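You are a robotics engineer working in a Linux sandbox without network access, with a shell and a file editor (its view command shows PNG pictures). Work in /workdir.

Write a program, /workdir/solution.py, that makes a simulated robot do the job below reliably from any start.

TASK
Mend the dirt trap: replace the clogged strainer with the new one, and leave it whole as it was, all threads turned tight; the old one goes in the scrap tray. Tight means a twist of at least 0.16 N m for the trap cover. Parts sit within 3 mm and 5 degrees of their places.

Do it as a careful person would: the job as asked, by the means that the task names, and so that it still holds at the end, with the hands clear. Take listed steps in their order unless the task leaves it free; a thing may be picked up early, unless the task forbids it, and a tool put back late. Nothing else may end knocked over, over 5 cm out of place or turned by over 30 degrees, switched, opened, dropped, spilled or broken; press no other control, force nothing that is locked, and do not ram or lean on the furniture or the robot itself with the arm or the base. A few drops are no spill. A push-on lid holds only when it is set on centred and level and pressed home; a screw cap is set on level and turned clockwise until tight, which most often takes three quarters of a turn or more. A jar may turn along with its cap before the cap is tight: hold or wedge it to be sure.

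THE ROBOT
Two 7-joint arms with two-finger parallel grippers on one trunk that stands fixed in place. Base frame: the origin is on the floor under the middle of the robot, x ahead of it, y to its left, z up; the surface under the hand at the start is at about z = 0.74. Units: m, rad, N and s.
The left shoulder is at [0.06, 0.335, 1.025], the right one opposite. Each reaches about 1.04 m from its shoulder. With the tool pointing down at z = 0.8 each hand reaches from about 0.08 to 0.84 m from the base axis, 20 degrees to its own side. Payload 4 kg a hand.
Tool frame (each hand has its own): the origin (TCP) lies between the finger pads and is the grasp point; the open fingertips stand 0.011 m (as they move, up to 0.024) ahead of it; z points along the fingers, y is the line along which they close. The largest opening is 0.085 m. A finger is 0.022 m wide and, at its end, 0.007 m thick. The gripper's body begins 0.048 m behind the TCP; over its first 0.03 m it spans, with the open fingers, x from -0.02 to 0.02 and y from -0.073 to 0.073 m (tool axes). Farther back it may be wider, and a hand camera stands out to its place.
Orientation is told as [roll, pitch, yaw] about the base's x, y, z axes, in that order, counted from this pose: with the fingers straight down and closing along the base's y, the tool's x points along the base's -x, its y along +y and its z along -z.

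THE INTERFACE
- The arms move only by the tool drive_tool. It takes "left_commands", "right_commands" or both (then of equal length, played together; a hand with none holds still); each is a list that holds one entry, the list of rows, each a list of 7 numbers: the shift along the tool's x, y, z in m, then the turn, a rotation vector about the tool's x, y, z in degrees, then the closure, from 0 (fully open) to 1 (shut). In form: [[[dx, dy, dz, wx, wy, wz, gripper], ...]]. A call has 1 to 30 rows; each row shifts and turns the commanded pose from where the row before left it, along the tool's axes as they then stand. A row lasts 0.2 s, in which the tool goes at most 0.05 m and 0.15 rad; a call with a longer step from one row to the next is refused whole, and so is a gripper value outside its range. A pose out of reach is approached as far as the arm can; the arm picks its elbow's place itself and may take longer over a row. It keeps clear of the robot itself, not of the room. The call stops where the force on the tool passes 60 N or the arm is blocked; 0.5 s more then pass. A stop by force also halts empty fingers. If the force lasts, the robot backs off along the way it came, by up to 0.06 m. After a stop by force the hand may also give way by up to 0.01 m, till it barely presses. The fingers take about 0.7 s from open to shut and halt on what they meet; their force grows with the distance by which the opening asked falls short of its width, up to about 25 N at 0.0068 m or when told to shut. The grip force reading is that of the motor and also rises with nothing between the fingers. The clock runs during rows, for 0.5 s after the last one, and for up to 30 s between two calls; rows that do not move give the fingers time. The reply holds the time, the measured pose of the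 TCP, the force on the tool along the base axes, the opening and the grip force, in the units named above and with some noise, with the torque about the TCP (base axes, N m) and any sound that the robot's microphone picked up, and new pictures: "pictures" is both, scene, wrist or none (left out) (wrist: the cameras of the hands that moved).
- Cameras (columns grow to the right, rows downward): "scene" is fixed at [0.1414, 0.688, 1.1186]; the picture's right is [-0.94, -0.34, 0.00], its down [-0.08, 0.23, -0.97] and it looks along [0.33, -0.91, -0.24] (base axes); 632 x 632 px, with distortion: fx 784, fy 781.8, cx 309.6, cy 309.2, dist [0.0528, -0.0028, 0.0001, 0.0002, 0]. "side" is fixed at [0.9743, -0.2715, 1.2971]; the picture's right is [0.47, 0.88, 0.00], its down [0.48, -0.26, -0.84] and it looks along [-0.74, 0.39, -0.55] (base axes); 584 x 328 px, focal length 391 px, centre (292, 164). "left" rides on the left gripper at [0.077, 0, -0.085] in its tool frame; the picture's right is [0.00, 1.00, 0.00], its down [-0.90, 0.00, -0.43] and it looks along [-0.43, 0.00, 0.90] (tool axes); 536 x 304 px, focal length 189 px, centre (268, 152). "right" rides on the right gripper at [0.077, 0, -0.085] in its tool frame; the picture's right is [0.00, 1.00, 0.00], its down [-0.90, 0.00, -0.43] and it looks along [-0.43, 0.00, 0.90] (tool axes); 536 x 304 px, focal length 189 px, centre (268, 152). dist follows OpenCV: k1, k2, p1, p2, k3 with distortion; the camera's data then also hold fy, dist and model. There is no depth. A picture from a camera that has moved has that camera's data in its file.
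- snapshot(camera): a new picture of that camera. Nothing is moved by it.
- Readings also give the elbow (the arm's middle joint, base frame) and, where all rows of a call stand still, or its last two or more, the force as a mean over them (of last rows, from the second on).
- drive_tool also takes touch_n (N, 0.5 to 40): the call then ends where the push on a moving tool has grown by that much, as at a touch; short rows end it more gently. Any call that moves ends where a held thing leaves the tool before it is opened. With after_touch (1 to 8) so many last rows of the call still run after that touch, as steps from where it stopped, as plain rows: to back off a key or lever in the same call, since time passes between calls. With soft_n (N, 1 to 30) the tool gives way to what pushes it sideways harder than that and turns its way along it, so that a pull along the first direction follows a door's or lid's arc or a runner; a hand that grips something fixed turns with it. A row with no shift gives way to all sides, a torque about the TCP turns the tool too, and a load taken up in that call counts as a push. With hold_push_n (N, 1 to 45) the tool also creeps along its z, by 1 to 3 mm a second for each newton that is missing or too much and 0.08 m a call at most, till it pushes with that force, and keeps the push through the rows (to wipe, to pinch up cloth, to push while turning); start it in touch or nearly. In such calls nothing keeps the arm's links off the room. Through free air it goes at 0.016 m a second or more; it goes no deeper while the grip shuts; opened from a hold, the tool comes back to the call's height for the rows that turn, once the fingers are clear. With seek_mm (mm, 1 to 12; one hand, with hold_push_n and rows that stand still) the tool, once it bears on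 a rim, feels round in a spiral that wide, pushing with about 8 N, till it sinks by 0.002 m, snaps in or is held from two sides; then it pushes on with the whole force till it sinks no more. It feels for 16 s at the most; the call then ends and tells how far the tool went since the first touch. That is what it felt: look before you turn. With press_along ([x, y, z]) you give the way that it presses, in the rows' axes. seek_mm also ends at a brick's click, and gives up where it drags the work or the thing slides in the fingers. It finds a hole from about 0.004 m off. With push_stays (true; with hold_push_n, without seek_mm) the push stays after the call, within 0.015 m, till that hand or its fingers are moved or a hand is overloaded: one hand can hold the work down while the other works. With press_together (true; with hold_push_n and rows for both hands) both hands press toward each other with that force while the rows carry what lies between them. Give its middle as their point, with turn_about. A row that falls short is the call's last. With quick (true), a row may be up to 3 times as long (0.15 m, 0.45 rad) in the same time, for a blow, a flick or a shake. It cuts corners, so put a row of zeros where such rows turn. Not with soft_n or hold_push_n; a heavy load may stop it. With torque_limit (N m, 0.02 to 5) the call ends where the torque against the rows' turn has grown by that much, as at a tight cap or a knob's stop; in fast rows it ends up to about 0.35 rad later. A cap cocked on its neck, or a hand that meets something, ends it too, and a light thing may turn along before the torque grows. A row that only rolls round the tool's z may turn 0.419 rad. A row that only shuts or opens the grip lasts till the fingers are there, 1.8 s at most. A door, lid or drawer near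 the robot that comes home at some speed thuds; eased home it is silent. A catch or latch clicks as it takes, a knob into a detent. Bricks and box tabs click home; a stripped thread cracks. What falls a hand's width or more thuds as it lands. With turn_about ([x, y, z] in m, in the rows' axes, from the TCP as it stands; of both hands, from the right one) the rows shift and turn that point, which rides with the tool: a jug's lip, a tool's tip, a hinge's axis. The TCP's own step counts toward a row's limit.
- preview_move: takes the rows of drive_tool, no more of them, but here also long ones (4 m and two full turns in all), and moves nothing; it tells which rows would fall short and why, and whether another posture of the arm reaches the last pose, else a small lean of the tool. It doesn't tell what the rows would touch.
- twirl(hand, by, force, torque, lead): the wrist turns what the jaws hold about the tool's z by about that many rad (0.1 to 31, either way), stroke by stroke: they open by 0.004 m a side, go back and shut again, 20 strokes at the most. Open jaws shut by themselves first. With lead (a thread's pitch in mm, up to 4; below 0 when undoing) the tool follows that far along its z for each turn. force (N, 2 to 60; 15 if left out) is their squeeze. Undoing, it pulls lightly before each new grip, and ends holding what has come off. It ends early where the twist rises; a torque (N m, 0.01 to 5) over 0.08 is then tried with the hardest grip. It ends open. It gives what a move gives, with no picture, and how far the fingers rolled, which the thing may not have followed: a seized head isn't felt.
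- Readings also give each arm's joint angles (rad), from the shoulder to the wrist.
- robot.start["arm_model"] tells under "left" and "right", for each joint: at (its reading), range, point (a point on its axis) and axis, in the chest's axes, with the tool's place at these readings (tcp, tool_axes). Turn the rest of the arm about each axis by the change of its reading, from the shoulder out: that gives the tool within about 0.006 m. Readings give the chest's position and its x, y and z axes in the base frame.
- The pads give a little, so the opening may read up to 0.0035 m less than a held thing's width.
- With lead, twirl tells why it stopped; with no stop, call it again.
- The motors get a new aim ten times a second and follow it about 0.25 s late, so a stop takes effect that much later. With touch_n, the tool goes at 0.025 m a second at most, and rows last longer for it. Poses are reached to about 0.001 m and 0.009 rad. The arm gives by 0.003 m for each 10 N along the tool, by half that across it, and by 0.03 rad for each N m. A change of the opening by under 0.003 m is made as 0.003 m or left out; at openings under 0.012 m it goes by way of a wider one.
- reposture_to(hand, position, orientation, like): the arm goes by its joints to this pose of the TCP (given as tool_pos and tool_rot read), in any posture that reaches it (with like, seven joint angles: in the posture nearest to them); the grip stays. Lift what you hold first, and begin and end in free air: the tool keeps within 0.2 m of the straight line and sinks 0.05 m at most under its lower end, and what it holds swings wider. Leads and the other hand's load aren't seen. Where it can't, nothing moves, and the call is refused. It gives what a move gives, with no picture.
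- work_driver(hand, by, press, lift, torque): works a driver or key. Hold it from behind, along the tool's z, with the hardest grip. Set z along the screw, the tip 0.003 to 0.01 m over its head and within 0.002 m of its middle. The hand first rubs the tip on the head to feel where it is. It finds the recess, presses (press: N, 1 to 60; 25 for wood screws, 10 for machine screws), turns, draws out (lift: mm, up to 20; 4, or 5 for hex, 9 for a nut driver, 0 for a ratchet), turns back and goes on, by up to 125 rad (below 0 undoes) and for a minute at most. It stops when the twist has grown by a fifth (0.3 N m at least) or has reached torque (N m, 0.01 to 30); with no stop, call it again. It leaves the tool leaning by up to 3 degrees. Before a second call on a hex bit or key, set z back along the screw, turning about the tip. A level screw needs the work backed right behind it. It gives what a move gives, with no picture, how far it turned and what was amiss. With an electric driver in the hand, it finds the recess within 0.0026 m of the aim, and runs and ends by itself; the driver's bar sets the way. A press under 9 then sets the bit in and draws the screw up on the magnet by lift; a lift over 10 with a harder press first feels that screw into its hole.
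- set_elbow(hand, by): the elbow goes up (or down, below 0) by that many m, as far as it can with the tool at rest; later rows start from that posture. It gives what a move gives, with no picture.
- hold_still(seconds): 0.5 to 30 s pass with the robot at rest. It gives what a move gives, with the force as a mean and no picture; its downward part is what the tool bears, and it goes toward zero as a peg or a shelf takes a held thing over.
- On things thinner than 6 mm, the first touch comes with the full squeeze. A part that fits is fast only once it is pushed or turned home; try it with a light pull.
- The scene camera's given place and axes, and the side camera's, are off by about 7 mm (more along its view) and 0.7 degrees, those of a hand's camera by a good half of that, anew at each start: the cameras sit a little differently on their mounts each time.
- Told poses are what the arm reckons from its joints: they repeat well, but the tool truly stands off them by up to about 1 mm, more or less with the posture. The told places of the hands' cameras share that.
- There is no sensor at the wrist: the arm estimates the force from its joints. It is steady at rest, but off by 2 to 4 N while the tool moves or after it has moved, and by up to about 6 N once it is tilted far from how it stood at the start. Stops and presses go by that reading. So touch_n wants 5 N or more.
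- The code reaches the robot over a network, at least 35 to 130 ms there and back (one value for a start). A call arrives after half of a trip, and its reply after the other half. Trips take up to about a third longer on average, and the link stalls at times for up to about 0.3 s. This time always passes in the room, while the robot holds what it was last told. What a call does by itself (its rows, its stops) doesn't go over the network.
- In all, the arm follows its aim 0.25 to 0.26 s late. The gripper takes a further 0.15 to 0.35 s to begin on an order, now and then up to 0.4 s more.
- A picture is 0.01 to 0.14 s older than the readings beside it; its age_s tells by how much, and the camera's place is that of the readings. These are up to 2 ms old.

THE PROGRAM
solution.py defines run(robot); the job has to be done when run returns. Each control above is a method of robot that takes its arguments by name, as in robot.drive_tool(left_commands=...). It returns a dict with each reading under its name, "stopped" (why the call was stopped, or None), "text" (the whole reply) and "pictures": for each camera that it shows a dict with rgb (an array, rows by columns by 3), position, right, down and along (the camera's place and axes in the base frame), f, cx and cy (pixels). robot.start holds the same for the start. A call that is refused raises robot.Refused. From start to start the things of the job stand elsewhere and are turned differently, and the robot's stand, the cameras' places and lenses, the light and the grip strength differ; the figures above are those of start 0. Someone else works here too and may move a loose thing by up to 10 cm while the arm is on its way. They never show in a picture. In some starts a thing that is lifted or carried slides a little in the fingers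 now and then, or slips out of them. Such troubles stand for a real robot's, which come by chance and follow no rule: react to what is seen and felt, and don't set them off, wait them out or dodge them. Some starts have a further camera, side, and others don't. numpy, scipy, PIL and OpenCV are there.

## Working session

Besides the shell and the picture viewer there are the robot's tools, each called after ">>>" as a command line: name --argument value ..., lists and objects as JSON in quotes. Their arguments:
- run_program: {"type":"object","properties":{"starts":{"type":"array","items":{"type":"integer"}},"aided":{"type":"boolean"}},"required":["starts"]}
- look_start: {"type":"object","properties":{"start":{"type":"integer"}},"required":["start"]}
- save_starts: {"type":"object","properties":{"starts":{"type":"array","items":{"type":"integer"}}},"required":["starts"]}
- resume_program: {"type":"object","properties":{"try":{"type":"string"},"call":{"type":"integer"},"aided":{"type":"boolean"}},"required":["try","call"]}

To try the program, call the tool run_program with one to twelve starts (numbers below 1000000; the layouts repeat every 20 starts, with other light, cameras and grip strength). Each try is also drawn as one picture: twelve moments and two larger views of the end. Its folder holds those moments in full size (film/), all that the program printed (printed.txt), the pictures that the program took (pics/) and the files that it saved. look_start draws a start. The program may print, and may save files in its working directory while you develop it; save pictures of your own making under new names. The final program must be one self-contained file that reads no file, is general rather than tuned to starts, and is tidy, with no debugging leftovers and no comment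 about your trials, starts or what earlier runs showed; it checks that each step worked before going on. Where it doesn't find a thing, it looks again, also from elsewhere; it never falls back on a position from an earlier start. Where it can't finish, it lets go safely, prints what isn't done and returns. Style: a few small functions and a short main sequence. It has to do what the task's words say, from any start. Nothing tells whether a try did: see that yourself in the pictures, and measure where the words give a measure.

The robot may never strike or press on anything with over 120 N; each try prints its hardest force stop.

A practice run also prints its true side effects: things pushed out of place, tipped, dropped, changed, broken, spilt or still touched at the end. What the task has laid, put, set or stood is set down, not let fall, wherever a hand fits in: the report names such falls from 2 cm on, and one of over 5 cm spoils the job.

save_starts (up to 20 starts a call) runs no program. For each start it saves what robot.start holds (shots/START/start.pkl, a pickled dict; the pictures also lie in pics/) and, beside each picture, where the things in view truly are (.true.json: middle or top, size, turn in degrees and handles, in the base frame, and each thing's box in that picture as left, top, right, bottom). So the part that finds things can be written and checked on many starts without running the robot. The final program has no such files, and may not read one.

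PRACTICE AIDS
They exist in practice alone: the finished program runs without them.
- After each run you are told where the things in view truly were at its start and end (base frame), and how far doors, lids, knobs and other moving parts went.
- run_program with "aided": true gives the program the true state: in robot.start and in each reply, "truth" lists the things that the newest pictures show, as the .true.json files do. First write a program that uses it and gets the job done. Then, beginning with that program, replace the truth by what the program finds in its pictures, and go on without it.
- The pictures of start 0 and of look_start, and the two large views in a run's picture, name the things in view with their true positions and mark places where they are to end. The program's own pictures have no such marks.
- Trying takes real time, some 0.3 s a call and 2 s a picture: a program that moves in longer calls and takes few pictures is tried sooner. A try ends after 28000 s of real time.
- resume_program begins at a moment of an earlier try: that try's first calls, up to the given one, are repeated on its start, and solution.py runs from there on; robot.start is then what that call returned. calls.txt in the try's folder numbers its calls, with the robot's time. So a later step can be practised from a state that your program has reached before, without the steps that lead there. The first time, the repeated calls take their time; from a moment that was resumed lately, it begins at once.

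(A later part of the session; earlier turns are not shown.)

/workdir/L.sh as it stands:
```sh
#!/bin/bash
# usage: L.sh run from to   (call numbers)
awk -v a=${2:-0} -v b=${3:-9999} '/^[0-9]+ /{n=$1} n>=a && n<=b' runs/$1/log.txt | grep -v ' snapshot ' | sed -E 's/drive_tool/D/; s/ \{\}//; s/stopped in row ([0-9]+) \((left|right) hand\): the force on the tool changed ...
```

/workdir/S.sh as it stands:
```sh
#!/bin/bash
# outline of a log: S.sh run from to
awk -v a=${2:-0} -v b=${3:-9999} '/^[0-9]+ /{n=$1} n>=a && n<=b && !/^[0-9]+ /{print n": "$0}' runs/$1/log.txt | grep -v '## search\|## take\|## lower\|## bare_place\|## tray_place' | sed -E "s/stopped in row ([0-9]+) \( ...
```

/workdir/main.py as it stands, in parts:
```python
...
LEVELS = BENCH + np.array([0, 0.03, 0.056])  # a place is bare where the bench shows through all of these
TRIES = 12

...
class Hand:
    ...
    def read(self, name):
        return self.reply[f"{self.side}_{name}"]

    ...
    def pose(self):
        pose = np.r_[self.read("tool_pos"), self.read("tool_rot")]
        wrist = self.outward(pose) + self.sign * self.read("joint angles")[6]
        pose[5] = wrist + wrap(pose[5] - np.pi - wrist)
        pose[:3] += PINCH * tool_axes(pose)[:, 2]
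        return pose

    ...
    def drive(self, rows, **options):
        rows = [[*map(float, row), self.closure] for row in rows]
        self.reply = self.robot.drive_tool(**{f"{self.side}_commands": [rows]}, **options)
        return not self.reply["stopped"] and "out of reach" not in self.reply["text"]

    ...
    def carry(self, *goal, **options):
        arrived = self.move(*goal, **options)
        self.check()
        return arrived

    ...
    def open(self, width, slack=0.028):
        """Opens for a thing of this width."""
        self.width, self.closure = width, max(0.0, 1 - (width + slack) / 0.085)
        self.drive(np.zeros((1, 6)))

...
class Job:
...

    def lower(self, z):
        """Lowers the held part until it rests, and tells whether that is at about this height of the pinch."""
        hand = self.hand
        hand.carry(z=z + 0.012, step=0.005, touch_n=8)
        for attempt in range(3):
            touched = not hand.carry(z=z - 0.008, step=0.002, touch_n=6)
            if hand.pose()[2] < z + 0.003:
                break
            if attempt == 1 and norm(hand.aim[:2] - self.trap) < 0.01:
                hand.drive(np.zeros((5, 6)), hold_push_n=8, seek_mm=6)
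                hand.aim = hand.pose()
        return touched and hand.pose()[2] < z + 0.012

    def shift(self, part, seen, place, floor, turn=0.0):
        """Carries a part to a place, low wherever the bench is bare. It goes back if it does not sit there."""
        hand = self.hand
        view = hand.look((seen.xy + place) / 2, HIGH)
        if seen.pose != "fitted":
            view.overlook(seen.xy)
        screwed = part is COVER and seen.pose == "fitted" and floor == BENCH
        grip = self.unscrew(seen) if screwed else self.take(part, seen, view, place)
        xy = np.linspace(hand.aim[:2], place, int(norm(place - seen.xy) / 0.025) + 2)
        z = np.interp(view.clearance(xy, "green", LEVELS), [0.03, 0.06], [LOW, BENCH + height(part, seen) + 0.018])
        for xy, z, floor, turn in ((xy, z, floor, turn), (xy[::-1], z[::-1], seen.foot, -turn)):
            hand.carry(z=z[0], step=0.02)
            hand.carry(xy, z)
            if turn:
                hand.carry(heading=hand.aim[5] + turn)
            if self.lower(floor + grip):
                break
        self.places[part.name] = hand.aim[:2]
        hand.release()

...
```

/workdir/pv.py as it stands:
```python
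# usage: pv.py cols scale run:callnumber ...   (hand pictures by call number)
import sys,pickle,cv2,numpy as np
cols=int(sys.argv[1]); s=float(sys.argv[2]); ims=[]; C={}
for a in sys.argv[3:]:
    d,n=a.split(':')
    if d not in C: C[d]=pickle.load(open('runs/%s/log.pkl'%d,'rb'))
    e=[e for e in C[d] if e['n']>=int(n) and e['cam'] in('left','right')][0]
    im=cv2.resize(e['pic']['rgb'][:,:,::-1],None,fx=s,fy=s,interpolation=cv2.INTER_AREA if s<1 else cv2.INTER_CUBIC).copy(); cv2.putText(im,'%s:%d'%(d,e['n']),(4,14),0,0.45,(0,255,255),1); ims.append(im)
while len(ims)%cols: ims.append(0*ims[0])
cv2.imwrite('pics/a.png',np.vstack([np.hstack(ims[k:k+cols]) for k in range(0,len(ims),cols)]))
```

```bash
cd /workdir && ./S.sh 030_start37 95 280 150 | cut -c1-140
```

```text
96: SEE clogged (0.51, [0.624, 0.0523], 0.74, 'standing', 0.0) | true ([0.625, 0.05, 0.772], 0.744, 0)
96: ## bring ['new', 'trap']
98: SEE new None | true ([0.303, -0.018, 0.768], 0.74, 0)
100: SEE new None | true ([0.303, -0.018, 0.768], 0.74, 0)
102: SEE new None | true ([0.303, -0.018, 0.768], 0.74, 0)
104: SEE new (0.46, [0.9785, -0.0338], 0.74, 'standing', 0.0) | true ([0.303, -0.018, 0.768], 0.74, 0)
107: SEE new (0.63, [0.3029, -0.0148], 0.74, 'standing', 0.0) | true ([0.303, -0.018, 0.768], 0.74, 0)
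109: SEE new (0.63, [0.3035, -0.017], 0.74, 'standing', 0.0) | true ([0.303, -0.018, 0.768], 0.74, 0)
109: ## shift ['new', [0.4706, 0.0114], 0.77]
115: SEE new (0.33, [0.3041, -0.0958], 0.74, 'standing', 0.0) | true ([0.305, -0.096, 0.768], 0.74, 0)
115: >>> Trying again: the new has moved.
119: SEE new (0.41, [0.3047, -0.0952], 0.74, 'standing', 0.0) | true ([0.305, -0.096, 0.768], 0.74, 0)
121: SEE new (0.6, [0.3054, -0.0949], 0.74, 'standing', 0.0) | true ([0.305, -0.096, 0.768], 0.74, 0)
121: ## shift ['new', [0.4706, 0.0114], 0.77]
127: SEE new (0.36, [0.305, -0.0946], 0.74, 'standing', 0.0) | true ([0.305, -0.096, 0.768], 0.74, 0)
138: SEE new (0.42, [0.4709, 0.0117], 0.7691, 'fitted', 0.0) | true ([0.471, 0.01, 0.798], 0.77, 0)
138: ## bring ['cover', 'trap']
140: SEE cover (0.28, [0.4041, -0.1246], 0.74, 'standing', 0.0) | true ([0.403, -0.125, 0.762], 0.74, 0)
140: ## shift ['cover', [0.4706, 0.0114], 0.796]
146: SEE cover (0.25, [0.4039, -0.1245], 0.74, 'standing', 0.0) | true ([0.403, -0.125, 0.762], 0.74, 0)
157: SEE cover (0.36, [0.4707, 0.0114], 0.7963, 'fitted', 0.0) | true ([0.47, 0.01, 0.818], 0.796, 0)
157: ## tighten []
159: SEE cover (0.33, [0.4707, 0.0115], 0.7962, 'fitted', 0.0) | true ([0.47, 0.01, 0.818], 0.796, 0)
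162: fingers rolled: 3.997 | strokes: 3
166: SEE cover (0.33, [0.4707, 0.0115], 0.7942, 'fitted', 0.0) | true ([0.47, 0.01, 0.817], 0.795, 0)
166: ## bring ['cover', 'bench']
168: SEE cover (0.34, [0.4707, 0.0115], 0.7944, 'fitted', 0.0) | true ([0.47, 0.01, 0.817], 0.795, 0)
170: ## shift ['cover', [0.4063, -0.1264], 0.74]
172: ## unscrew ['.']
186: stopped in row 3 (left hand): the held thing left the tool; the commanded pose is now the measured one
186: >>> Trying again: the cover is not in the fingers.
190: SEE cover (0.35, [0.4707, 0.0114], 0.7955, 'fitted', 0.0) | true ([0.47, 0.01, 0.818], 0.796, 0)
192: ## shift ['cover', [0.4062, -0.1233], 0.74]
194: ## unscrew ['.']
208: SEE cover (0.32, [0.4054, -0.1245], 0.74, 'standing', 0.0) | true ([0.405, -0.125, 0.762], 0.74, 0)
208: ## bring ['cover', 'trap']
210: SEE cover (0.31, [0.4056, -0.1245], 0.74, 'standing', 0.0) | true ([0.405, -0.125, 0.762], 0.74, 0)
210: ## shift ['cover', [0.4706, 0.0114], 0.796]
216: SEE cover (0.27, [0.4053, -0.1245], 0.74, 'standing', 0.0) | true ([0.405, -0.125, 0.762], 0.74, 0)
221: stopped in row 1 (left hand): the held thing left the tool; the commanded pose is now the measured one
221: >>> Trying again: the cover is not in the fingers.
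225: SEE cover (0.27, [0.372, -0.1026], 0.74, 'standing', 0.0) | true ([0.371, -0.104, 0.762], 0.74, 0)
227: SEE cover (0.29, [0.3722, -0.1028], 0.74, 'standing', 0.0) | true ([0.371, -0.104, 0.762], 0.74, 0)
227: ## shift ['cover', [0.4706, 0.0114], 0.796]
233: SEE cover (0.25, [0.3717, -0.1029], 0.74, 'standing', 0.0) | true ([0.371, -0.104, 0.762], 0.74, 0)
238: stopped in row 6 (left hand): the held thing left the tool; the commanded pose is now the measured one
238: >>> Trying again: the cover is not in the fingers.
242: SEE cover (0.33, [0.4206, -0.0777], 0.74, 'standing', 0.0) | true ([0.42, -0.079, 0.762], 0.74, 0)
244: SEE cover (0.3, [0.4207, -0.0779], 0.74, 'standing', 0.0) | true ([0.42, -0.079, 0.762], 0.74, 0)
244: ## shift ['cover', [0.4706, 0.0114], 0.796]
250: SEE cover (0.31, [0.4204, -0.0778], 0.74, 'standing', 0.0) | true ([0.42, -0.079, 0.762], 0.74, 0)
261: SEE cover (0.33, [0.4706, 0.0113], 0.7959, 'fitted', 0.0) | true ([0.47, 0.01, 0.818], 0.796, 0)
263: SEE cover (0.35, [0.4708, 0.0115], 0.7959, 'fitted', 0.0) | true ([0.47, 0.01, 0.818], 0.796, 0)
266: fingers rolled: 16.057 | strokes: 6
270: SEE cover (0.29, [0.4706, 0.0113], 0.7903, 'fitted', 0.0) | true ([0.47, 0.01, 0.813], 0.791, 0)
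273: fingers rolled: 2.443 | strokes: 3 | stopped: the twist at the wrist rose to the torque asked for
277: SEE cover (0.34, [0.4706, 0.0114], 0.7899, 'fitted', 0.0) | true ([0.47, 0.01, 0.812], 0.79, 0)
277: >>> tightened after 3 twirls
```

```bash
cd /workdir && python pv.py 3 0.9 030_start37:100 030_start37:102 030_start37:104; cp main.py solution.py
```

```text
(no output)
```

View /workdir/pics/a.png

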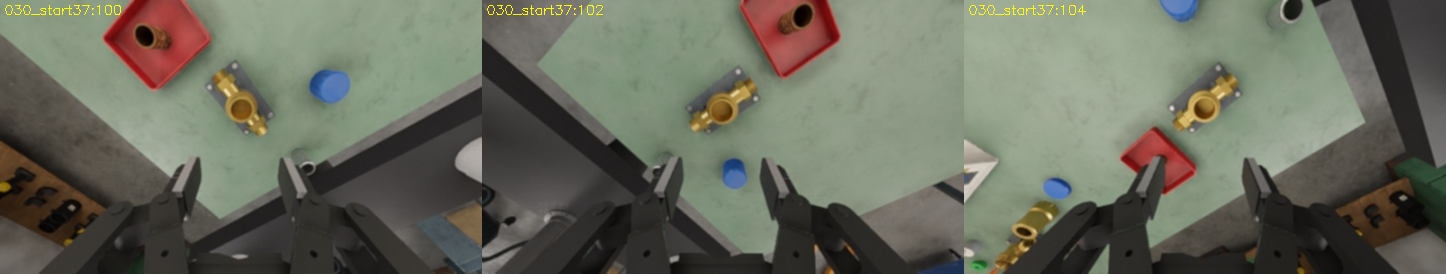

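>>> run_program --starts '[200,201,202,203,204,205,206,207,208,209,210,211]' --aided false

```text
start 200: the program ran to its end; ended at 335 s after 173 calls; force stops 0; side effects: none; picture: runs/031_start200/film.png
truly, at the start (base frame, m): new strainer middle [0.516, -0.064, 0.768], turned -67.0 degrees; trap cover middle [0.42, 0.01, 0.812], turned -180.0 degrees; trap scrap top [0.575, 0.05, 0.744], turned -180.0 degrees; scrap tray middle [0.575, 0.05, 0.754], turned -180.0 degrees
truly, at the end (base frame, m): new strainer middle [0.42, 0.01, 0.798], turned -68.0 degrees; trap cover middle [0.42, 0.01, 0.812], turned -142.0 degrees; clogged strainer middle [0.575, 0.053, 0.772], turned -180.0 degrees; trap scrap top [0.575, 0.05, 0.744], turned -180.0 degrees; scrap tray middle [0.575, 0.05, 0.754], turned -180.0 degrees
Trying again: the cover is not in the fingers.
The dirt trap is mended.

start 201: the program ran to its end; ended at 320 s after 157 calls; force stops 0; side effects: none; picture: runs/031_start201/film.png
truly, at the start (base frame, m): new strainer middle [0.364, -0.17, 0.768], turned 161.0 degrees; trap cover middle [0.47, -0.09, 0.812], turned -180.0 degrees; trap scrap top [0.625, -0.05, 0.744], turned -180.0 degrees; scrap tray middle [0.625, -0.05, 0.754], turned -180.0 degrees
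truly, at the end (base frame, m): new strainer middle [0.471, -0.09, 0.798], turned 161.0 degrees; trap cover middle [0.47, -0.09, 0.812], turned -154.0 degrees; clogged strainer middle [0.625, -0.05, 0.772], turned 180.0 degrees; trap scrap top [0.625, -0.05, 0.744], turned -180.0 degrees; scrap tray middle [0.625, -0.05, 0.754], turned -180.0 degrees
The dirt trap is mended.

start 202: the program ran to its end; ended at 323 s after 159 calls; force stops 0; side effects: none; picture: runs/031_start202/film.png
truly, at the start (base frame, m): new strainer middle [0.392, 0.099, 0.768], turned 88.0 degrees; trap cover middle [0.42, 0.01, 0.812], turned -180.0 degrees; trap scrap top [0.278, 0.023, 0.744], turned 95.0 degrees; scrap tray middle [0.278, 0.023, 0.754], turned 95.0 degrees
truly, at the end (base frame, m): new strainer middle [0.42, 0.01, 0.798], turned 88.0 degrees; trap cover middle [0.42, 0.01, 0.812], turned -130.0 degrees; clogged strainer middle [0.275, 0.025, 0.772], turned -179.0 degrees; trap scrap top [0.278, 0.023, 0.744], turned 95.0 degrees; scrap tray middle [0.278, 0.023, 0.754], turned 95.0 degrees
The dirt trap is mended.

start 203: the program ran to its end; ended at 372 s after 177 calls; force stops 0; side effects: none; picture: runs/031_start203/film.png
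truly, at the start (base frame, m): new strainer middle [0.389, -0.03, 0.768], turned -1.0 degrees; trap cover middle [0.52, -0.09, 0.812], turned 180.0 degrees; trap scrap top [0.675, -0.05, 0.744], turned -180.0 degrees; scrap tray middle [0.675, -0.05, 0.754], turned -180.0 degrees
truly, at the end (base frame, m): new strainer middle [0.519, -0.089, 0.798], turned 1.0 degrees; trap cover middle [0.52, -0.09, 0.812], turned -144.0 degrees; clogged strainer middle [0.674, -0.05, 0.772], turned -180.0 degrees; trap scrap top [0.675, -0.05, 0.744], turned 180.0 degrees; scrap tray middle [0.675, -0.05, 0.754], turned 180.0 degrees
Trying again: the cover has moved.
The dirt trap is mended.

start 204: the program ran to its end; ended at 380 s after 191 calls; force stops 0; side effects: none; picture: runs/031_start204/film.png
truly, at the start (base frame, m): new strainer middle [0.708, -0.052, 0.768], turned 20.0 degrees; trap cover middle [0.573, -0.05, 0.812], turned -135.0 degrees; trap scrap top [0.654, 0.088, 0.744], turned -135.0 degrees; scrap tray middle [0.654, 0.088, 0.754], turned -135.0 degrees
truly, at the end (base frame, m): new strainer middle [0.573, -0.048, 0.798], turned 14.0 degrees; trap cover middle [0.573, -0.05, 0.812], turned 84.0 degrees; clogged strainer middle [0.653, 0.088, 0.772], turned -136.0 degrees; trap scrap top [0.654, 0.089, 0.744], turned -135.0 degrees; scrap tray middle [0.654, 0.089, 0.754], turned -135.0 degrees
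The dirt trap is mended.

start 205: the program ran to its end; ended at 326 s after 155 calls; force stops 0; side effects: none; picture: runs/031_start205/film.png
truly, at the start (base frame, m): new strainer middle [0.28, -0.041, 0.768], turned -65.0 degrees; trap cover middle [0.42, 0.01, 0.812], turned -180.0 degrees; trap scrap top [0.338, 0.139, 0.744], turned 48.0 degrees; scrap tray middle [0.338, 0.139, 0.754], turned 48.0 degrees
truly, at the end (base frame, m): new strainer middle [0.42, 0.01, 0.798], turned -65.0 degrees; trap cover middle [0.42, 0.01, 0.812], turned -129.0 degrees; clogged strainer middle [0.338, 0.139, 0.772], turned -180.0 degrees; trap scrap top [0.338, 0.139, 0.744], turned 48.0 degrees; scrap tray middle [0.338, 0.139, 0.754], turned 48.0 degrees
The dirt trap is mended.

start 206: the program ran to its end; ended at 351 s after 175 calls; force stops 0; side effects: none; picture: runs/031_start206/film.png
truly, at the start (base frame, m): new strainer middle [0.549, 0.092, 0.768], turned 32.0 degrees; trap cover middle [0.52, 0.01, 0.812], turned -180.0 degrees; trap scrap top [0.675, 0.05, 0.744], turned -180.0 degrees; scrap tray middle [0.675, 0.05, 0.754], turned -180.0 degrees
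truly, at the end (base frame, m): new strainer middle [0.521, 0.01, 0.798], turned 32.0 degrees; trap cover middle [0.52, 0.01, 0.812], turned -15.0 degrees; clogged strainer middle [0.675, 0.051, 0.772], turned -180.0 degrees; trap scrap top [0.675, 0.05, 0.744], turned -180.0 degrees; scrap tray middle [0.675, 0.05, 0.754], turned -180.0 degrees
Trying again: the cover is not in the fingers.
The dirt trap is mended.

start 207: the program ran to its end; ended at 325 s after 155 calls; force stops 0; side effects: none; picture: runs/031_start207/film.png
truly, at the start (base frame, m): new strainer middle [0.501, -0.007, 0.768], turned 86.0 degrees; trap cover middle [0.57, -0.09, 0.812], turned -180.0 degrees; trap scrap top [0.725, -0.05, 0.744], turned -180.0 degrees; scrap tray middle [0.725, -0.05, 0.754], turned -180.0 degrees
truly, at the end (base frame, m): new strainer middle [0.57, -0.089, 0.798], turned 87.0 degrees; trap cover middle [0.57, -0.09, 0.812], turned -129.0 degrees; clogged strainer middle [0.725, -0.049, 0.772], turned -180.0 degrees; trap scrap top [0.725, -0.05, 0.744], turned -180.0 degrees; scrap tray middle [0.725, -0.05, 0.754], turned -180.0 degrees
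The dirt trap is mended.

start 208: the program ran to its end; ended at 328 s after 159 calls; force stops 0; side effects: none; picture: runs/031_start208/film.png
truly, at the start (base frame, m): new strainer middle [0.477, -0.106, 0.768], turned -7.0 degrees; trap cover middle [0.57, -0.14, 0.812], turned -180.0 degrees; trap scrap top [0.725, -0.1, 0.744], turned -180.0 degrees; scrap tray middle [0.725, -0.1, 0.754], turned -180.0 degrees
truly, at the end (base frame, m): new strainer middle [0.57, -0.139, 0.798], turned -6.0 degrees; trap cover middle [0.57, -0.14, 0.812], turned -133.0 degrees; clogged strainer middle [0.724, -0.101, 0.772], turned -178.0 degrees; trap scrap top [0.725, -0.1, 0.744], turned -180.0 degrees; scrap tray middle [0.725, -0.1, 0.754], turned -180.0 degrees
The dirt trap is mended.

start 209: the program ran to its end; ended at 518 s after 278 calls; force stops 0; side effects: none; picture: runs/031_start209/film.png
truly, at the start (base frame, m): new strainer middle [0.274, 0.109, 0.768], turned 145.0 degrees; trap cover middle [0.42, 0.06, 0.812], turned 180.0 degrees; trap scrap top [0.404, 0.188, 0.744], turned -132.0 degrees; scrap tray middle [0.404, 0.188, 0.754], turned -132.0 degrees
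truly, at the end (base frame, m): new strainer middle [0.421, 0.059, 0.798], turned 145.0 degrees; trap cover middle [0.42, 0.06, 0.812], turned -138.0 degrees; clogged strainer middle [0.403, 0.189, 0.772], turned -179.0 degrees; trap scrap top [0.404, 0.188, 0.744], turned -132.0 degrees; scrap tray middle [0.404, 0.188, 0.754], turned -132.0 degrees
Trying again: the cover is not in the fingers.
Trying again: the cover is not in the fingers.
Trying again: the cover is not in the fingers.
Trying again: the cover is not in the fingers.
The dirt trap is mended.

start 210: the program ran to its end; ended at 312 s after 155 calls; force stops 0; side effects: none; picture: runs/031_start210/film.png
truly, at the start (base frame, m): new strainer middle [0.638, -0.118, 0.768], turned -126.0 degrees; trap cover middle [0.573, -0.05, 0.812], turned -135.0 degrees; trap scrap top [0.654, 0.088, 0.744], turned -135.0 degrees; scrap tray middle [0.654, 0.088, 0.754], turned -135.0 degrees
truly, at the end (base frame, m): new strainer middle [0.573, -0.049, 0.798], turned -126.0 degrees; trap cover middle [0.573, -0.05, 0.812], turned -87.0 degrees; clogged strainer middle [0.654, 0.09, 0.772], turned -135.0 degrees; trap scrap top [0.655, 0.089, 0.744], turned -135.0 degrees; scrap tray middle [0.655, 0.089, 0.754], turned -135.0 degrees
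The dirt trap is mended.

start 211: the program ran to its end; ended at 320 s after 155 calls; force stops 0; side effects: none; picture: runs/031_start211/film.png
truly, at the start (base frame, m): new strainer middle [0.285, -0.024, 0.768], turned -148.0 degrees; trap cover middle [0.42, 0.01, 0.812], turned -180.0 degrees; trap scrap top [0.575, 0.05, 0.744], turned -180.0 degrees; scrap tray middle [0.575, 0.05, 0.754], turned -180.0 degrees
truly, at the end (base frame, m): new strainer middle [0.419, 0.01, 0.798], turned -149.0 degrees; trap cover middle [0.42, 0.01, 0.812], turned -129.0 degrees; clogged strainer middle [0.572, 0.05, 0.772], turned -179.0 degrees; trap scrap top [0.575, 0.05, 0.744], turned -180.0 degrees; scrap tray middle [0.575, 0.05, 0.754], turned -180.0 degrees
The dirt trap is mended.
```

```bash
cd /workdir && awk '{printf "%s:%s ", $1, substr($4,1,2)}' runs/031_start204/calls.txt; echo; ls runs/031_start204/pics | grep png | tr '\n' ' '
```

```text
1:re 2:re 3:dr 4:sn 5:dr 6:sn 7:dr 8:sn 9:dr 10:sn 11:dr 12:sn 13:dr 14:sn 15:dr 16:sn 17:dr 18:sn 19:dr 20:dr 21:dr 22:dr 23:dr 24:dr 25:dr 26:dr 27:dr 28:dr 29:dr 30:dr 31:dr 32:dr 33:dr 34:dr 35:dr 36:dr 37:dr 38:dr 39:dr 40:dr 41:dr 42:dr 43:dr 44:dr 45:dr 46:dr 47:dr 48:dr 49:dr 50:dr 51:dr 52:dr 53:dr 54:dr 55:dr 56:dr 57:dr 58:dr 59:dr 60:dr 61:dr 62:dr 63:dr 64:dr 65:dr 66:dr 67:dr 68:dr 69:dr 70:dr 71:dr 72:dr 73:dr 74:dr 75:dr 76:dr 77:dr 78:dr 79:dr 80:dr 81:dr 82:dr 83:sn 84:dr 85:sn 86:dr 87:sn 88:dr 89:dr 90:dr 91:dr 92:dr 93:dr 94:dr 95:dr 96:dr 97:dr 98:dr 99:dr 100:dr 101:dr 102:dr 103:dr 104:dr 105:dr 106:dr 107:dr 108:sn 109:dr 110:sn 111:dr 112:sn 113:dr 114:sn 115:dr 116:sn 117:dr 118:dr 119:dr 120:dr 121:dr 122:dr 123:dr 124:dr 125:dr 126:dr 127:dr 128:dr 129:dr 130:sn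 131:dr 132:sn 133:dr 134:sn 135:dr 136:sn 137:dr 138:sn 139:dr 140:dr 141:dr 142:sn 143:dr 144:dr 145:dr 146:dr 147:dr 148:dr 149:dr 150:dr 151:dr 152:dr 153:sn 154:dr 155:sn 156:dr 157:sn 158:dr 159:dr 160:dr 161:sn 162:dr 163:dr 164:dr 165:dr 166:dr 167:dr 168:dr 169:dr 170:dr 171:dr 172:sn 173:dr 174:sn 175:dr 176:dr 177:tw 178:dr 179:dr 180:dr 181:sn 182:dr 183:dr 184:tw 185:dr 186:dr 187:dr 188:sn 189:dr 190:dr 191:dr 
000_left.png 000_right.png 000_scene.png 000_side.png 006_right.png 008_right.png 010_right.png 013_right.png 015_right.png 018_right.png 020_right.png 022_right.png 104_right.png 107_right.png 109_right.png 133_right.png 135_right.png 137_right.png 140_right.png 142_right.png 158_right.png 160_right.png 162_right.png 164_right.png 166_right.png 171_right.png 183_right.png 185_right.png 187_right.png 192_right.png 204_right.png 206_right.png 214_right.png 222_right.png 
```

View /workdir/runs/031_start204/film.png

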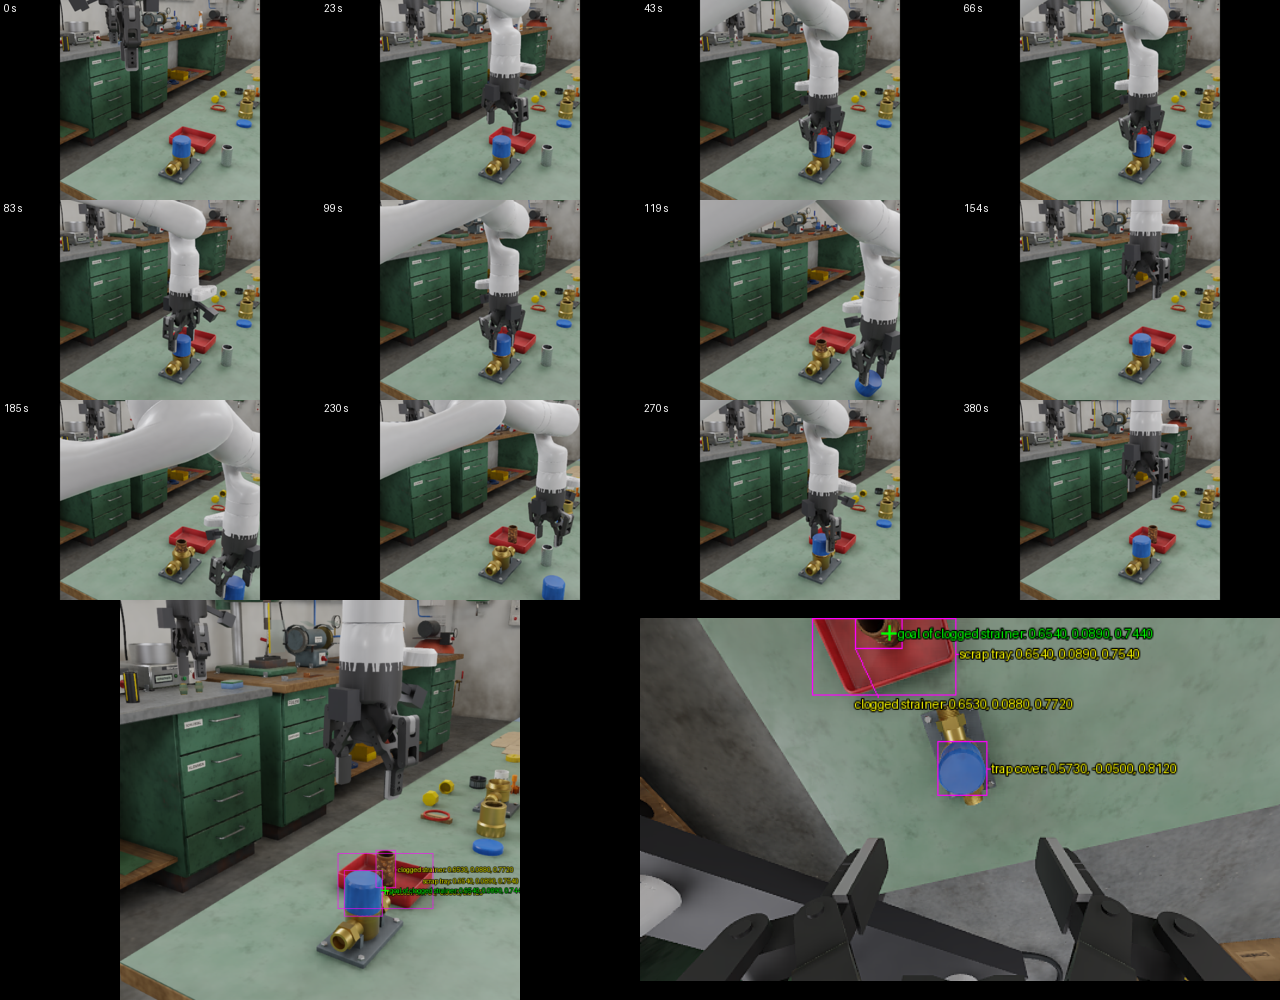

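```bash
cd /workdir && cp main.py main_v3.py && cat main.py spy.py > solution.py
```

```text
(no output)
```

>>> run_program --starts '[204,209]' --aided true

```text
start 204: the program ran to its end; ended at 266 s after 177 calls; force stops 0; side effects: trap clogged on the floor; picture: runs/032_start204/film.png
truly, at the start (base frame, m): new strainer middle [0.708, -0.052, 0.768], turned 20.0 degrees; trap cover middle [0.573, -0.05, 0.812], turned -135.0 degrees; trap scrap top [0.654, 0.088, 0.744], turned -135.0 degrees; scrap tray middle [0.654, 0.088, 0.754], turned -135.0 degrees
truly, at the end (base frame, m): new strainer middle [0.708, -0.052, 0.768], turned 20.0 degrees; trap cover middle [0.66, -0.186, 0.762], turned -92.0 degrees; trap scrap top [0.656, 0.091, 0.744], turned -135.0 degrees; scrap tray middle [0.656, 0.091, 0.754], turned -135.0 degrees
Trying again: the clogged strainer is not in the fingers.
Stopped: the clogged strainer is not to be seen within reach. Not done: put the clogged strainer in the scrap tray; fit the new strainer; set the cover on; tighten the cover.

start 209: the program ran to its end; ended at 326 s after 167 calls; force stops 0; side effects: none; picture: runs/032_start209/film.png
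truly, at the start (base frame, m): new strainer middle [0.274, 0.109, 0.768], turned 145.0 degrees; trap cover middle [0.42, 0.06, 0.812], turned 180.0 degrees; trap scrap top [0.404, 0.188, 0.744], turned -132.0 degrees; scrap tray middle [0.404, 0.188, 0.754], turned -132.0 degrees
truly, at the end (base frame, m): new strainer middle [0.42, 0.061, 0.798], turned 146.0 degrees; trap cover middle [0.42, 0.06, 0.812], turned -131.0 degrees; clogged strainer middle [0.403, 0.188, 0.772], turned -175.0 degrees; trap scrap top [0.404, 0.188, 0.744], turned -132.0 degrees; scrap tray middle [0.404, 0.188, 0.754], turned -132.0 degrees
Trying again: the new strainer has moved.
The dirt trap is mended.
```

```bash
cd /workdir && ./L.sh 032_start204 76 100 210 | cut -c1-210 | sed -E 's/ q\[[^]]*\]//' | head -40; python pv.py 3 0.9 032_start204:84 032_start204:92 032_start204:96
```

```text
      SEE clogged strainer (0.25, [0.5731, -0.0479], 0.7709, 'fitted', 0.0) | true ([0.573, -0.05, 0.798], 0.77, 0)
## tray_place [[0.5731, -0.048]]
77  D t127.3 r [0.5736, -0.0482, 0.9715] [-0.002, -0.003, -2.63] F[0.4, 1.8, 2.5] w0.0789/0.0
## tray_place [[0.6199, 0.0984]]
79  D t129.2 r [0.6203, 0.0974, 0.9708] [-0.003, 0.06, -2.484] F[-0.7, 1.4, 0.6] w0.0789/0.1
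## shift ['clogged strainer', '.', [0.654, 0.0892], 0.744]
81  D t131.2 r [0.613, 0.0216, 0.971] [0.003, -0.002, -2.571] F[0.1, 2.1, 1.9] w0.0789/0.1
## take ['clogged strainer', '.', '.', [0.654, 0.0892]]
83  D t133.2 r [0.6135, 0.0212, 0.9712] [0.0, 0.0, -2.571] F[0.6, 2.2, 2.4] w0.0577/0.0
84  D t134.8 r [0.5718, -0.049, 0.8733] [-0.018, 0.134, -2.635] F[0.3, 0.4, 0.9] w0.0577/0.0
85  D {'touch_n': 10} t135.9 r [0.572, -0.0485, 0.8626] [-0.018, 0.131, -2.633] F[1.0, 2.2, 1.7] w0.0577/0.1
86  D t136.6 r [0.5724, -0.0486, 0.863] [-0.018, 0.133, -2.635] F[1.1, 2.1, 1.8] w0.0577/0.1
87  D {'touch_n': 10} t138.6 r [0.5724, -0.0491, 0.8288] [-0.018, 0.133, -2.635] F[-1.1, 1.6, 2.3] w0.0577/0.0
88  D t140.4 r [0.5722, -0.0492, 0.8286] [-0.018, 0.133, -2.635] F[-0.9, 1.5, 2.7] w0.0293/22.6
89  D t141.6 r [0.5717, -0.0496, 0.8734] [-0.018, 0.133, -2.635] F[-0.5, 3.3, 0.6] w0.0293/22.5
90  D t143.5 r [0.6353, 0.0595, 0.8723] [-0.018, 0.129, -2.635] F[-1.3, 1.3, 0.5] w0.0/18.0
      stopped in row 7 (right hand): the held thing left the tool; the commanded pose is now the measured one
>>> Trying again: the clogged strainer is not in the fingers.
91  D t145.0 r [0.6357, 0.0599, 0.8724] [-0.018, 0.131, -2.635] F[-2.2, 2.1, 1.2] w0.0577/0.0
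      heard: thud, thud
92  D t145.8 r [0.6357, 0.0598, 0.8723] [-0.018, 0.131, -2.635] F[-2.1, 2.3, 1.0] w0.0577/0.0
## search ['clogged strainer']
93  D t146.7 r [0.6359, 0.0602, 0.8725] [-0.003, 0.029, -2.539] F[-0.1, 2.1, 3.6] w0.0577/0.0
      SEE clogged strainer None | true ([0.479, 0.258, 0.028], 0.0, 0)
95  D t148.2 r [0.6363, 0.0604, 0.9715] [0.0, 0.03, -2.54] F[1.0, 0.9, 0.1] w0.0577/0.0
      SEE clogged strainer None | true ([0.479, 0.258, 0.028], 0.0, 0)
97  D t151.4 r [0.6361, 0.0604, 0.9704] [0.026, 0.001, -0.943] F[0.8, 3.7, 2.2] w0.0577/0.1
      SEE clogged strainer None | true ([0.479, 0.258, 0.028], 0.0, 0)
99  D t154.4 r [0.6344, 0.0584, 0.9695] [0.012, 0.009, -2.009] F[-1.4, 0.9, 1.6] w0.0577/0.2
      right hand out of reach, approached as far as the arm can: row 9 (row 9: joint 4 at its end (1 is at the shoulder); short by 0.002 m and 0.14 rad)
      SEE clogged strainer None | true ([0.479, 0.258, 0.028], 0.0, 0)
```

View /workdir/pics/a.png

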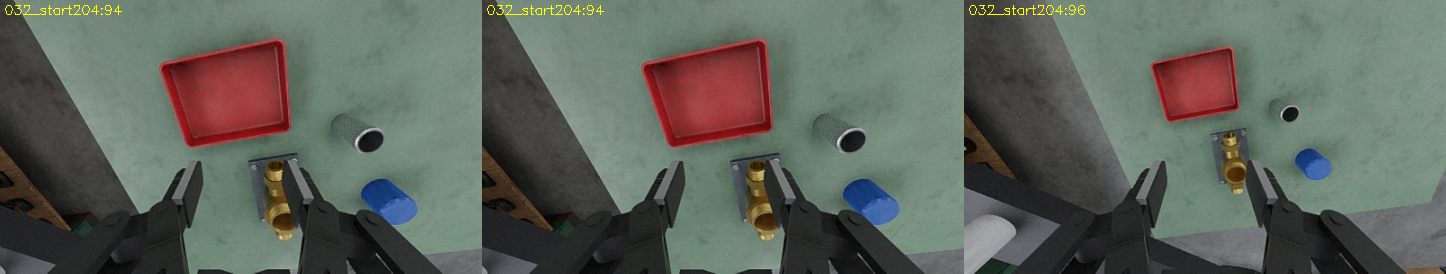

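```bash
cd /workdir && python - <<'E'
s=open('main.py').read()
old=s[s.index("    def lower(self, z):"):s.index("    def shift(self, part")]
new='''    def lower(self, z):
        """Lowers the held part until it rests, and tells whether that is at about this height of the pinch."""
        hand, into_trap = self.hand, norm(self.hand.aim[:2] - self.trap) < 0.01
        hand.carry(z=z + 0.012, step=0.005, touch_n=8)
        for attempt in range(3):
            touched = not hand.carry(z=z - 0.008, step=0.002, touch_n=6)
            if hand.pose()[2] < z + 0.003:
                break
            if attempt == 1 and into_trap:
                hand.drive(np.zeros((5, 6)), hold_push_n=8, seek_mm=6)
                hand.aim = hand.pose()
        return touched and hand.pose()[2] < z + (0.012 if into_trap else 0.02)

'''
s=s.replace(old,new).replace("TRIES = 12","TRIES = 20")
open('main.py','w').write(s)
E
cat main.py spy.py > solution.py
```

```text
(no output)
```

>>> run_program --starts '[38,39,40,41,42,43,44,45,46,47,48,49]' --aided true

```text
start 38: the program ran to its end; ended at 332 s after 155 calls; force stops 0; side effects: none; picture: runs/033_start38/film.png
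truly, at the start (base frame, m): new strainer middle [0.398, 0.111, 0.768], turned 68.0 degrees; trap cover middle [0.47, -0.04, 0.812], turned -180.0 degrees; trap scrap top [0.625, 0.0, 0.744], turned -180.0 degrees; scrap tray middle [0.625, 0.0, 0.754], turned -180.0 degrees
truly, at the end (base frame, m): new strainer middle [0.471, -0.04, 0.798], turned 68.0 degrees; trap cover middle [0.47, -0.04, 0.812], turned -133.0 degrees; clogged strainer middle [0.625, 0.0, 0.772], turned 179.0 degrees; trap scrap top [0.625, 0.0, 0.744], turned -180.0 degrees; scrap tray middle [0.625, 0.0, 0.754], turned -180.0 degrees
The dirt trap is mended.

start 39: the program ran to its end; ended at 321 s after 159 calls; force stops 0; side effects: none; picture: runs/033_start39/film.png
truly, at the start (base frame, m): new strainer middle [0.235, 0.05, 0.768], turned 89.0 degrees; trap cover middle [0.42, 0.01, 0.812], turned -180.0 degrees; trap scrap top [0.408, 0.137, 0.744], turned -45.0 degrees; scrap tray middle [0.408, 0.137, 0.754], turned -45.0 degrees; dial lid middle [0.82, -0.05, 0.746], turned -180.0 degrees
truly, at the end (base frame, m): new strainer middle [0.419, 0.011, 0.798], turned 90.0 degrees; trap cover middle [0.42, 0.01, 0.812], turned -131.0 degrees; clogged strainer middle [0.408, 0.139, 0.772], turned -179.0 degrees; trap scrap top [0.408, 0.137, 0.744], turned -45.0 degrees; scrap tray middle [0.408, 0.137, 0.754], turned -45.0 degrees
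The dirt trap is mended.

start 40: the program ran to its end; ended at 327 s after 157 calls; force stops 0; side effects: none; picture: runs/033_start40/film.png
truly, at the start (base frame, m): new strainer middle [0.516, -0.064, 0.768], turned -67.0 degrees; trap cover middle [0.42, 0.01, 0.812], turned 180.0 degrees; trap scrap top [0.575, 0.05, 0.744], turned -180.0 degrees; scrap tray middle [0.575, 0.05, 0.754], turned -180.0 degrees
truly, at the end (base frame, m): new strainer middle [0.419, 0.01, 0.798], turned -67.0 degrees; trap cover middle [0.42, 0.01, 0.812], turned -128.0 degrees; clogged strainer middle [0.574, 0.051, 0.772], turned -180.0 degrees; trap scrap top [0.575, 0.05, 0.744], turned -180.0 degrees; scrap tray middle [0.575, 0.05, 0.754], turned -180.0 degrees
The dirt trap is mended.

start 41: the program ran to its end; ended at 319 s after 155 calls; force stops 0; side effects: none; picture: runs/033_start41/film.png
truly, at the start (base frame, m): new strainer middle [0.364, -0.17, 0.768], turned 161.0 degrees; trap cover middle [0.47, -0.09, 0.812], turned -180.0 degrees; trap scrap top [0.625, -0.05, 0.744], turned -180.0 degrees; scrap tray middle [0.625, -0.05, 0.754], turned -180.0 degrees
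truly, at the end (base frame, m): new strainer middle [0.471, -0.09, 0.798], turned 162.0 degrees; trap cover middle [0.47, -0.09, 0.812], turned -134.0 degrees; clogged strainer middle [0.624, -0.047, 0.772], turned 179.0 degrees; trap scrap top [0.625, -0.05, 0.744], turned -180.0 degrees; scrap tray middle [0.625, -0.05, 0.754], turned -180.0 degrees
The dirt trap is mended.

start 42: the program ran to its end; ended at 322 s after 157 calls; force stops 0; side effects: none; picture: runs/033_start42/film.png
truly, at the start (base frame, m): new strainer middle [0.392, 0.099, 0.768], turned 88.0 degrees; trap cover middle [0.42, 0.01, 0.812], turned -180.0 degrees; trap scrap top [0.278, 0.023, 0.744], turned 95.0 degrees; scrap tray middle [0.278, 0.023, 0.754], turned 95.0 degrees
truly, at the end (base frame, m): new strainer middle [0.421, 0.01, 0.798], turned 88.0 degrees; trap cover middle [0.42, 0.01, 0.812], turned -134.0 degrees; clogged strainer middle [0.275, 0.023, 0.772], turned -179.0 degrees; trap scrap top [0.278, 0.023, 0.744], turned 95.0 degrees; scrap tray middle [0.278, 0.023, 0.754], turned 95.0 degrees
The dirt trap is mended.

start 43: the program ran to its end; ended at 335 s after 157 calls; force stops 0; side effects: none; picture: runs/033_start43/film.png
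truly, at the start (base frame, m): new strainer middle [0.389, -0.03, 0.768], turned -1.0 degrees; trap cover middle [0.52, -0.09, 0.812], turned -180.0 degrees; trap scrap top [0.675, -0.05, 0.744], turned -180.0 degrees; scrap tray middle [0.675, -0.05, 0.754], turned -180.0 degrees
truly, at the end (base frame, m): new strainer middle [0.521, -0.09, 0.798], turned -2.0 degrees; trap cover middle [0.52, -0.09, 0.812], turned -130.0 degrees; clogged strainer middle [0.674, -0.052, 0.772], turned -180.0 degrees; trap scrap top [0.675, -0.05, 0.744], turned -180.0 degrees; scrap tray middle [0.675, -0.05, 0.754], turned -180.0 degrees
The dirt trap is mended.

start 44: the program ran to its end; ended at 313 s after 157 calls; force stops 0; side effects: none; picture: runs/033_start44/film.png
truly, at the start (base frame, m): new strainer middle [0.708, -0.052, 0.768], turned 20.0 degrees; trap cover middle [0.573, -0.05, 0.812], turned -135.0 degrees; trap scrap top [0.654, 0.088, 0.744], turned -135.0 degrees; scrap tray middle [0.654, 0.088, 0.754], turned -135.0 degrees
truly, at the end (base frame, m): new strainer middle [0.573, -0.049, 0.798], turned 20.0 degrees; trap cover middle [0.573, -0.05, 0.812], turned -87.0 degrees; clogged strainer middle [0.655, 0.088, 0.772], turned -135.0 degrees; trap scrap top [0.654, 0.088, 0.744], turned -135.0 degrees; scrap tray middle [0.654, 0.088, 0.754], turned -135.0 degrees
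The dirt trap is mended.

start 45: the program ran to its end; ended at 319 s after 155 calls; force stops 0; side effects: none; picture: runs/033_start45/film.png
truly, at the start (base frame, m): new strainer middle [0.28, -0.041, 0.768], turned -65.0 degrees; trap cover middle [0.42, 0.01, 0.812], turned -180.0 degrees; trap scrap top [0.338, 0.139, 0.744], turned 48.0 degrees; scrap tray middle [0.338, 0.139, 0.754], turned 48.0 degrees; dial lid middle [0.82, -0.05, 0.746], turned -180.0 degrees
truly, at the end (base frame, m): new strainer middle [0.42, 0.01, 0.798], turned -65.0 degrees; trap cover middle [0.42, 0.01, 0.812], turned -131.0 degrees; clogged strainer middle [0.336, 0.139, 0.772], turned -179.0 degrees; trap scrap top [0.338, 0.139, 0.744], turned 48.0 degrees; scrap tray middle [0.338, 0.139, 0.754], turned 48.0 degrees
The dirt trap is mended.

start 46: the program ran to its end; ended at 328 s after 155 calls; force stops 0; side effects: none; picture: runs/033_start46/film.png
truly, at the start (base frame, m): new strainer middle [0.549, 0.092, 0.768], turned 32.0 degrees; trap cover middle [0.52, 0.01, 0.812], turned -180.0 degrees; trap scrap top [0.675, 0.05, 0.744], turned -180.0 degrees; scrap tray middle [0.675, 0.05, 0.754], turned -180.0 degrees
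truly, at the end (base frame, m): new strainer middle [0.521, 0.01, 0.798], turned 32.0 degrees; trap cover middle [0.52, 0.01, 0.812], turned -130.0 degrees; clogged strainer middle [0.675, 0.051, 0.772], turned -178.0 degrees; trap scrap top [0.675, 0.05, 0.744], turned -180.0 degrees; scrap tray middle [0.675, 0.05, 0.754], turned -180.0 degrees
The dirt trap is mended.

start 47: the program ran to its end; ended at 322 s after 155 calls; force stops 0; side effects: none; picture: runs/033_start47/film.png
truly, at the start (base frame, m): new strainer middle [0.501, -0.007, 0.768], turned 86.0 degrees; trap cover middle [0.57, -0.09, 0.812], turned -180.0 degrees; trap scrap top [0.725, -0.05, 0.744], turned -180.0 degrees; scrap tray middle [0.725, -0.05, 0.754], turned -180.0 degrees
truly, at the end (base frame, m): new strainer middle [0.571, -0.09, 0.798], turned 87.0 degrees; trap cover middle [0.57, -0.09, 0.812], turned -131.0 degrees; clogged strainer middle [0.726, -0.051, 0.772], turned -173.0 degrees; trap scrap top [0.725, -0.05, 0.744], turned -180.0 degrees; scrap tray middle [0.725, -0.05, 0.754], turned -180.0 degrees
The dirt trap is mended.

start 48: the program ran to its end; ended at 327 s after 159 calls; force stops 0; side effects: none; picture: runs/033_start48/film.png
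truly, at the start (base frame, m): new strainer middle [0.477, -0.106, 0.768], turned -7.0 degrees; trap cover middle [0.57, -0.14, 0.812], turned -180.0 degrees; trap scrap top [0.725, -0.1, 0.744], turned -180.0 degrees; scrap tray middle [0.725, -0.1, 0.754], turned -180.0 degrees
truly, at the end (base frame, m): new strainer middle [0.571, -0.14, 0.798], turned -7.0 degrees; trap cover middle [0.57, -0.14, 0.812], turned -127.0 degrees; clogged strainer middle [0.725, -0.099, 0.772], turned -180.0 degrees; trap scrap top [0.725, -0.1, 0.744], turned -180.0 degrees; scrap tray middle [0.725, -0.1, 0.754], turned -180.0 degrees
The dirt trap is mended.

start 49: the program ran to its end; ended at 318 s after 155 calls; force stops 0; side effects: none; picture: runs/033_start49/film.png
truly, at the start (base frame, m): new strainer middle [0.274, 0.109, 0.768], turned 145.0 degrees; trap cover middle [0.42, 0.06, 0.812], turned -180.0 degrees; trap scrap top [0.404, 0.188, 0.744], turned -132.0 degrees; scrap tray middle [0.404, 0.188, 0.754], turned -132.0 degrees
truly, at the end (base frame, m): new strainer middle [0.421, 0.06, 0.798], turned 145.0 degrees; trap cover middle [0.42, 0.06, 0.812], turned -135.0 degrees; clogged strainer middle [0.401, 0.188, 0.772], turned -179.0 degrees; trap scrap top [0.404, 0.188, 0.744], turned -132.0 degrees; scrap tray middle [0.404, 0.188, 0.754], turned -132.0 degrees
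The dirt trap is mended.
```

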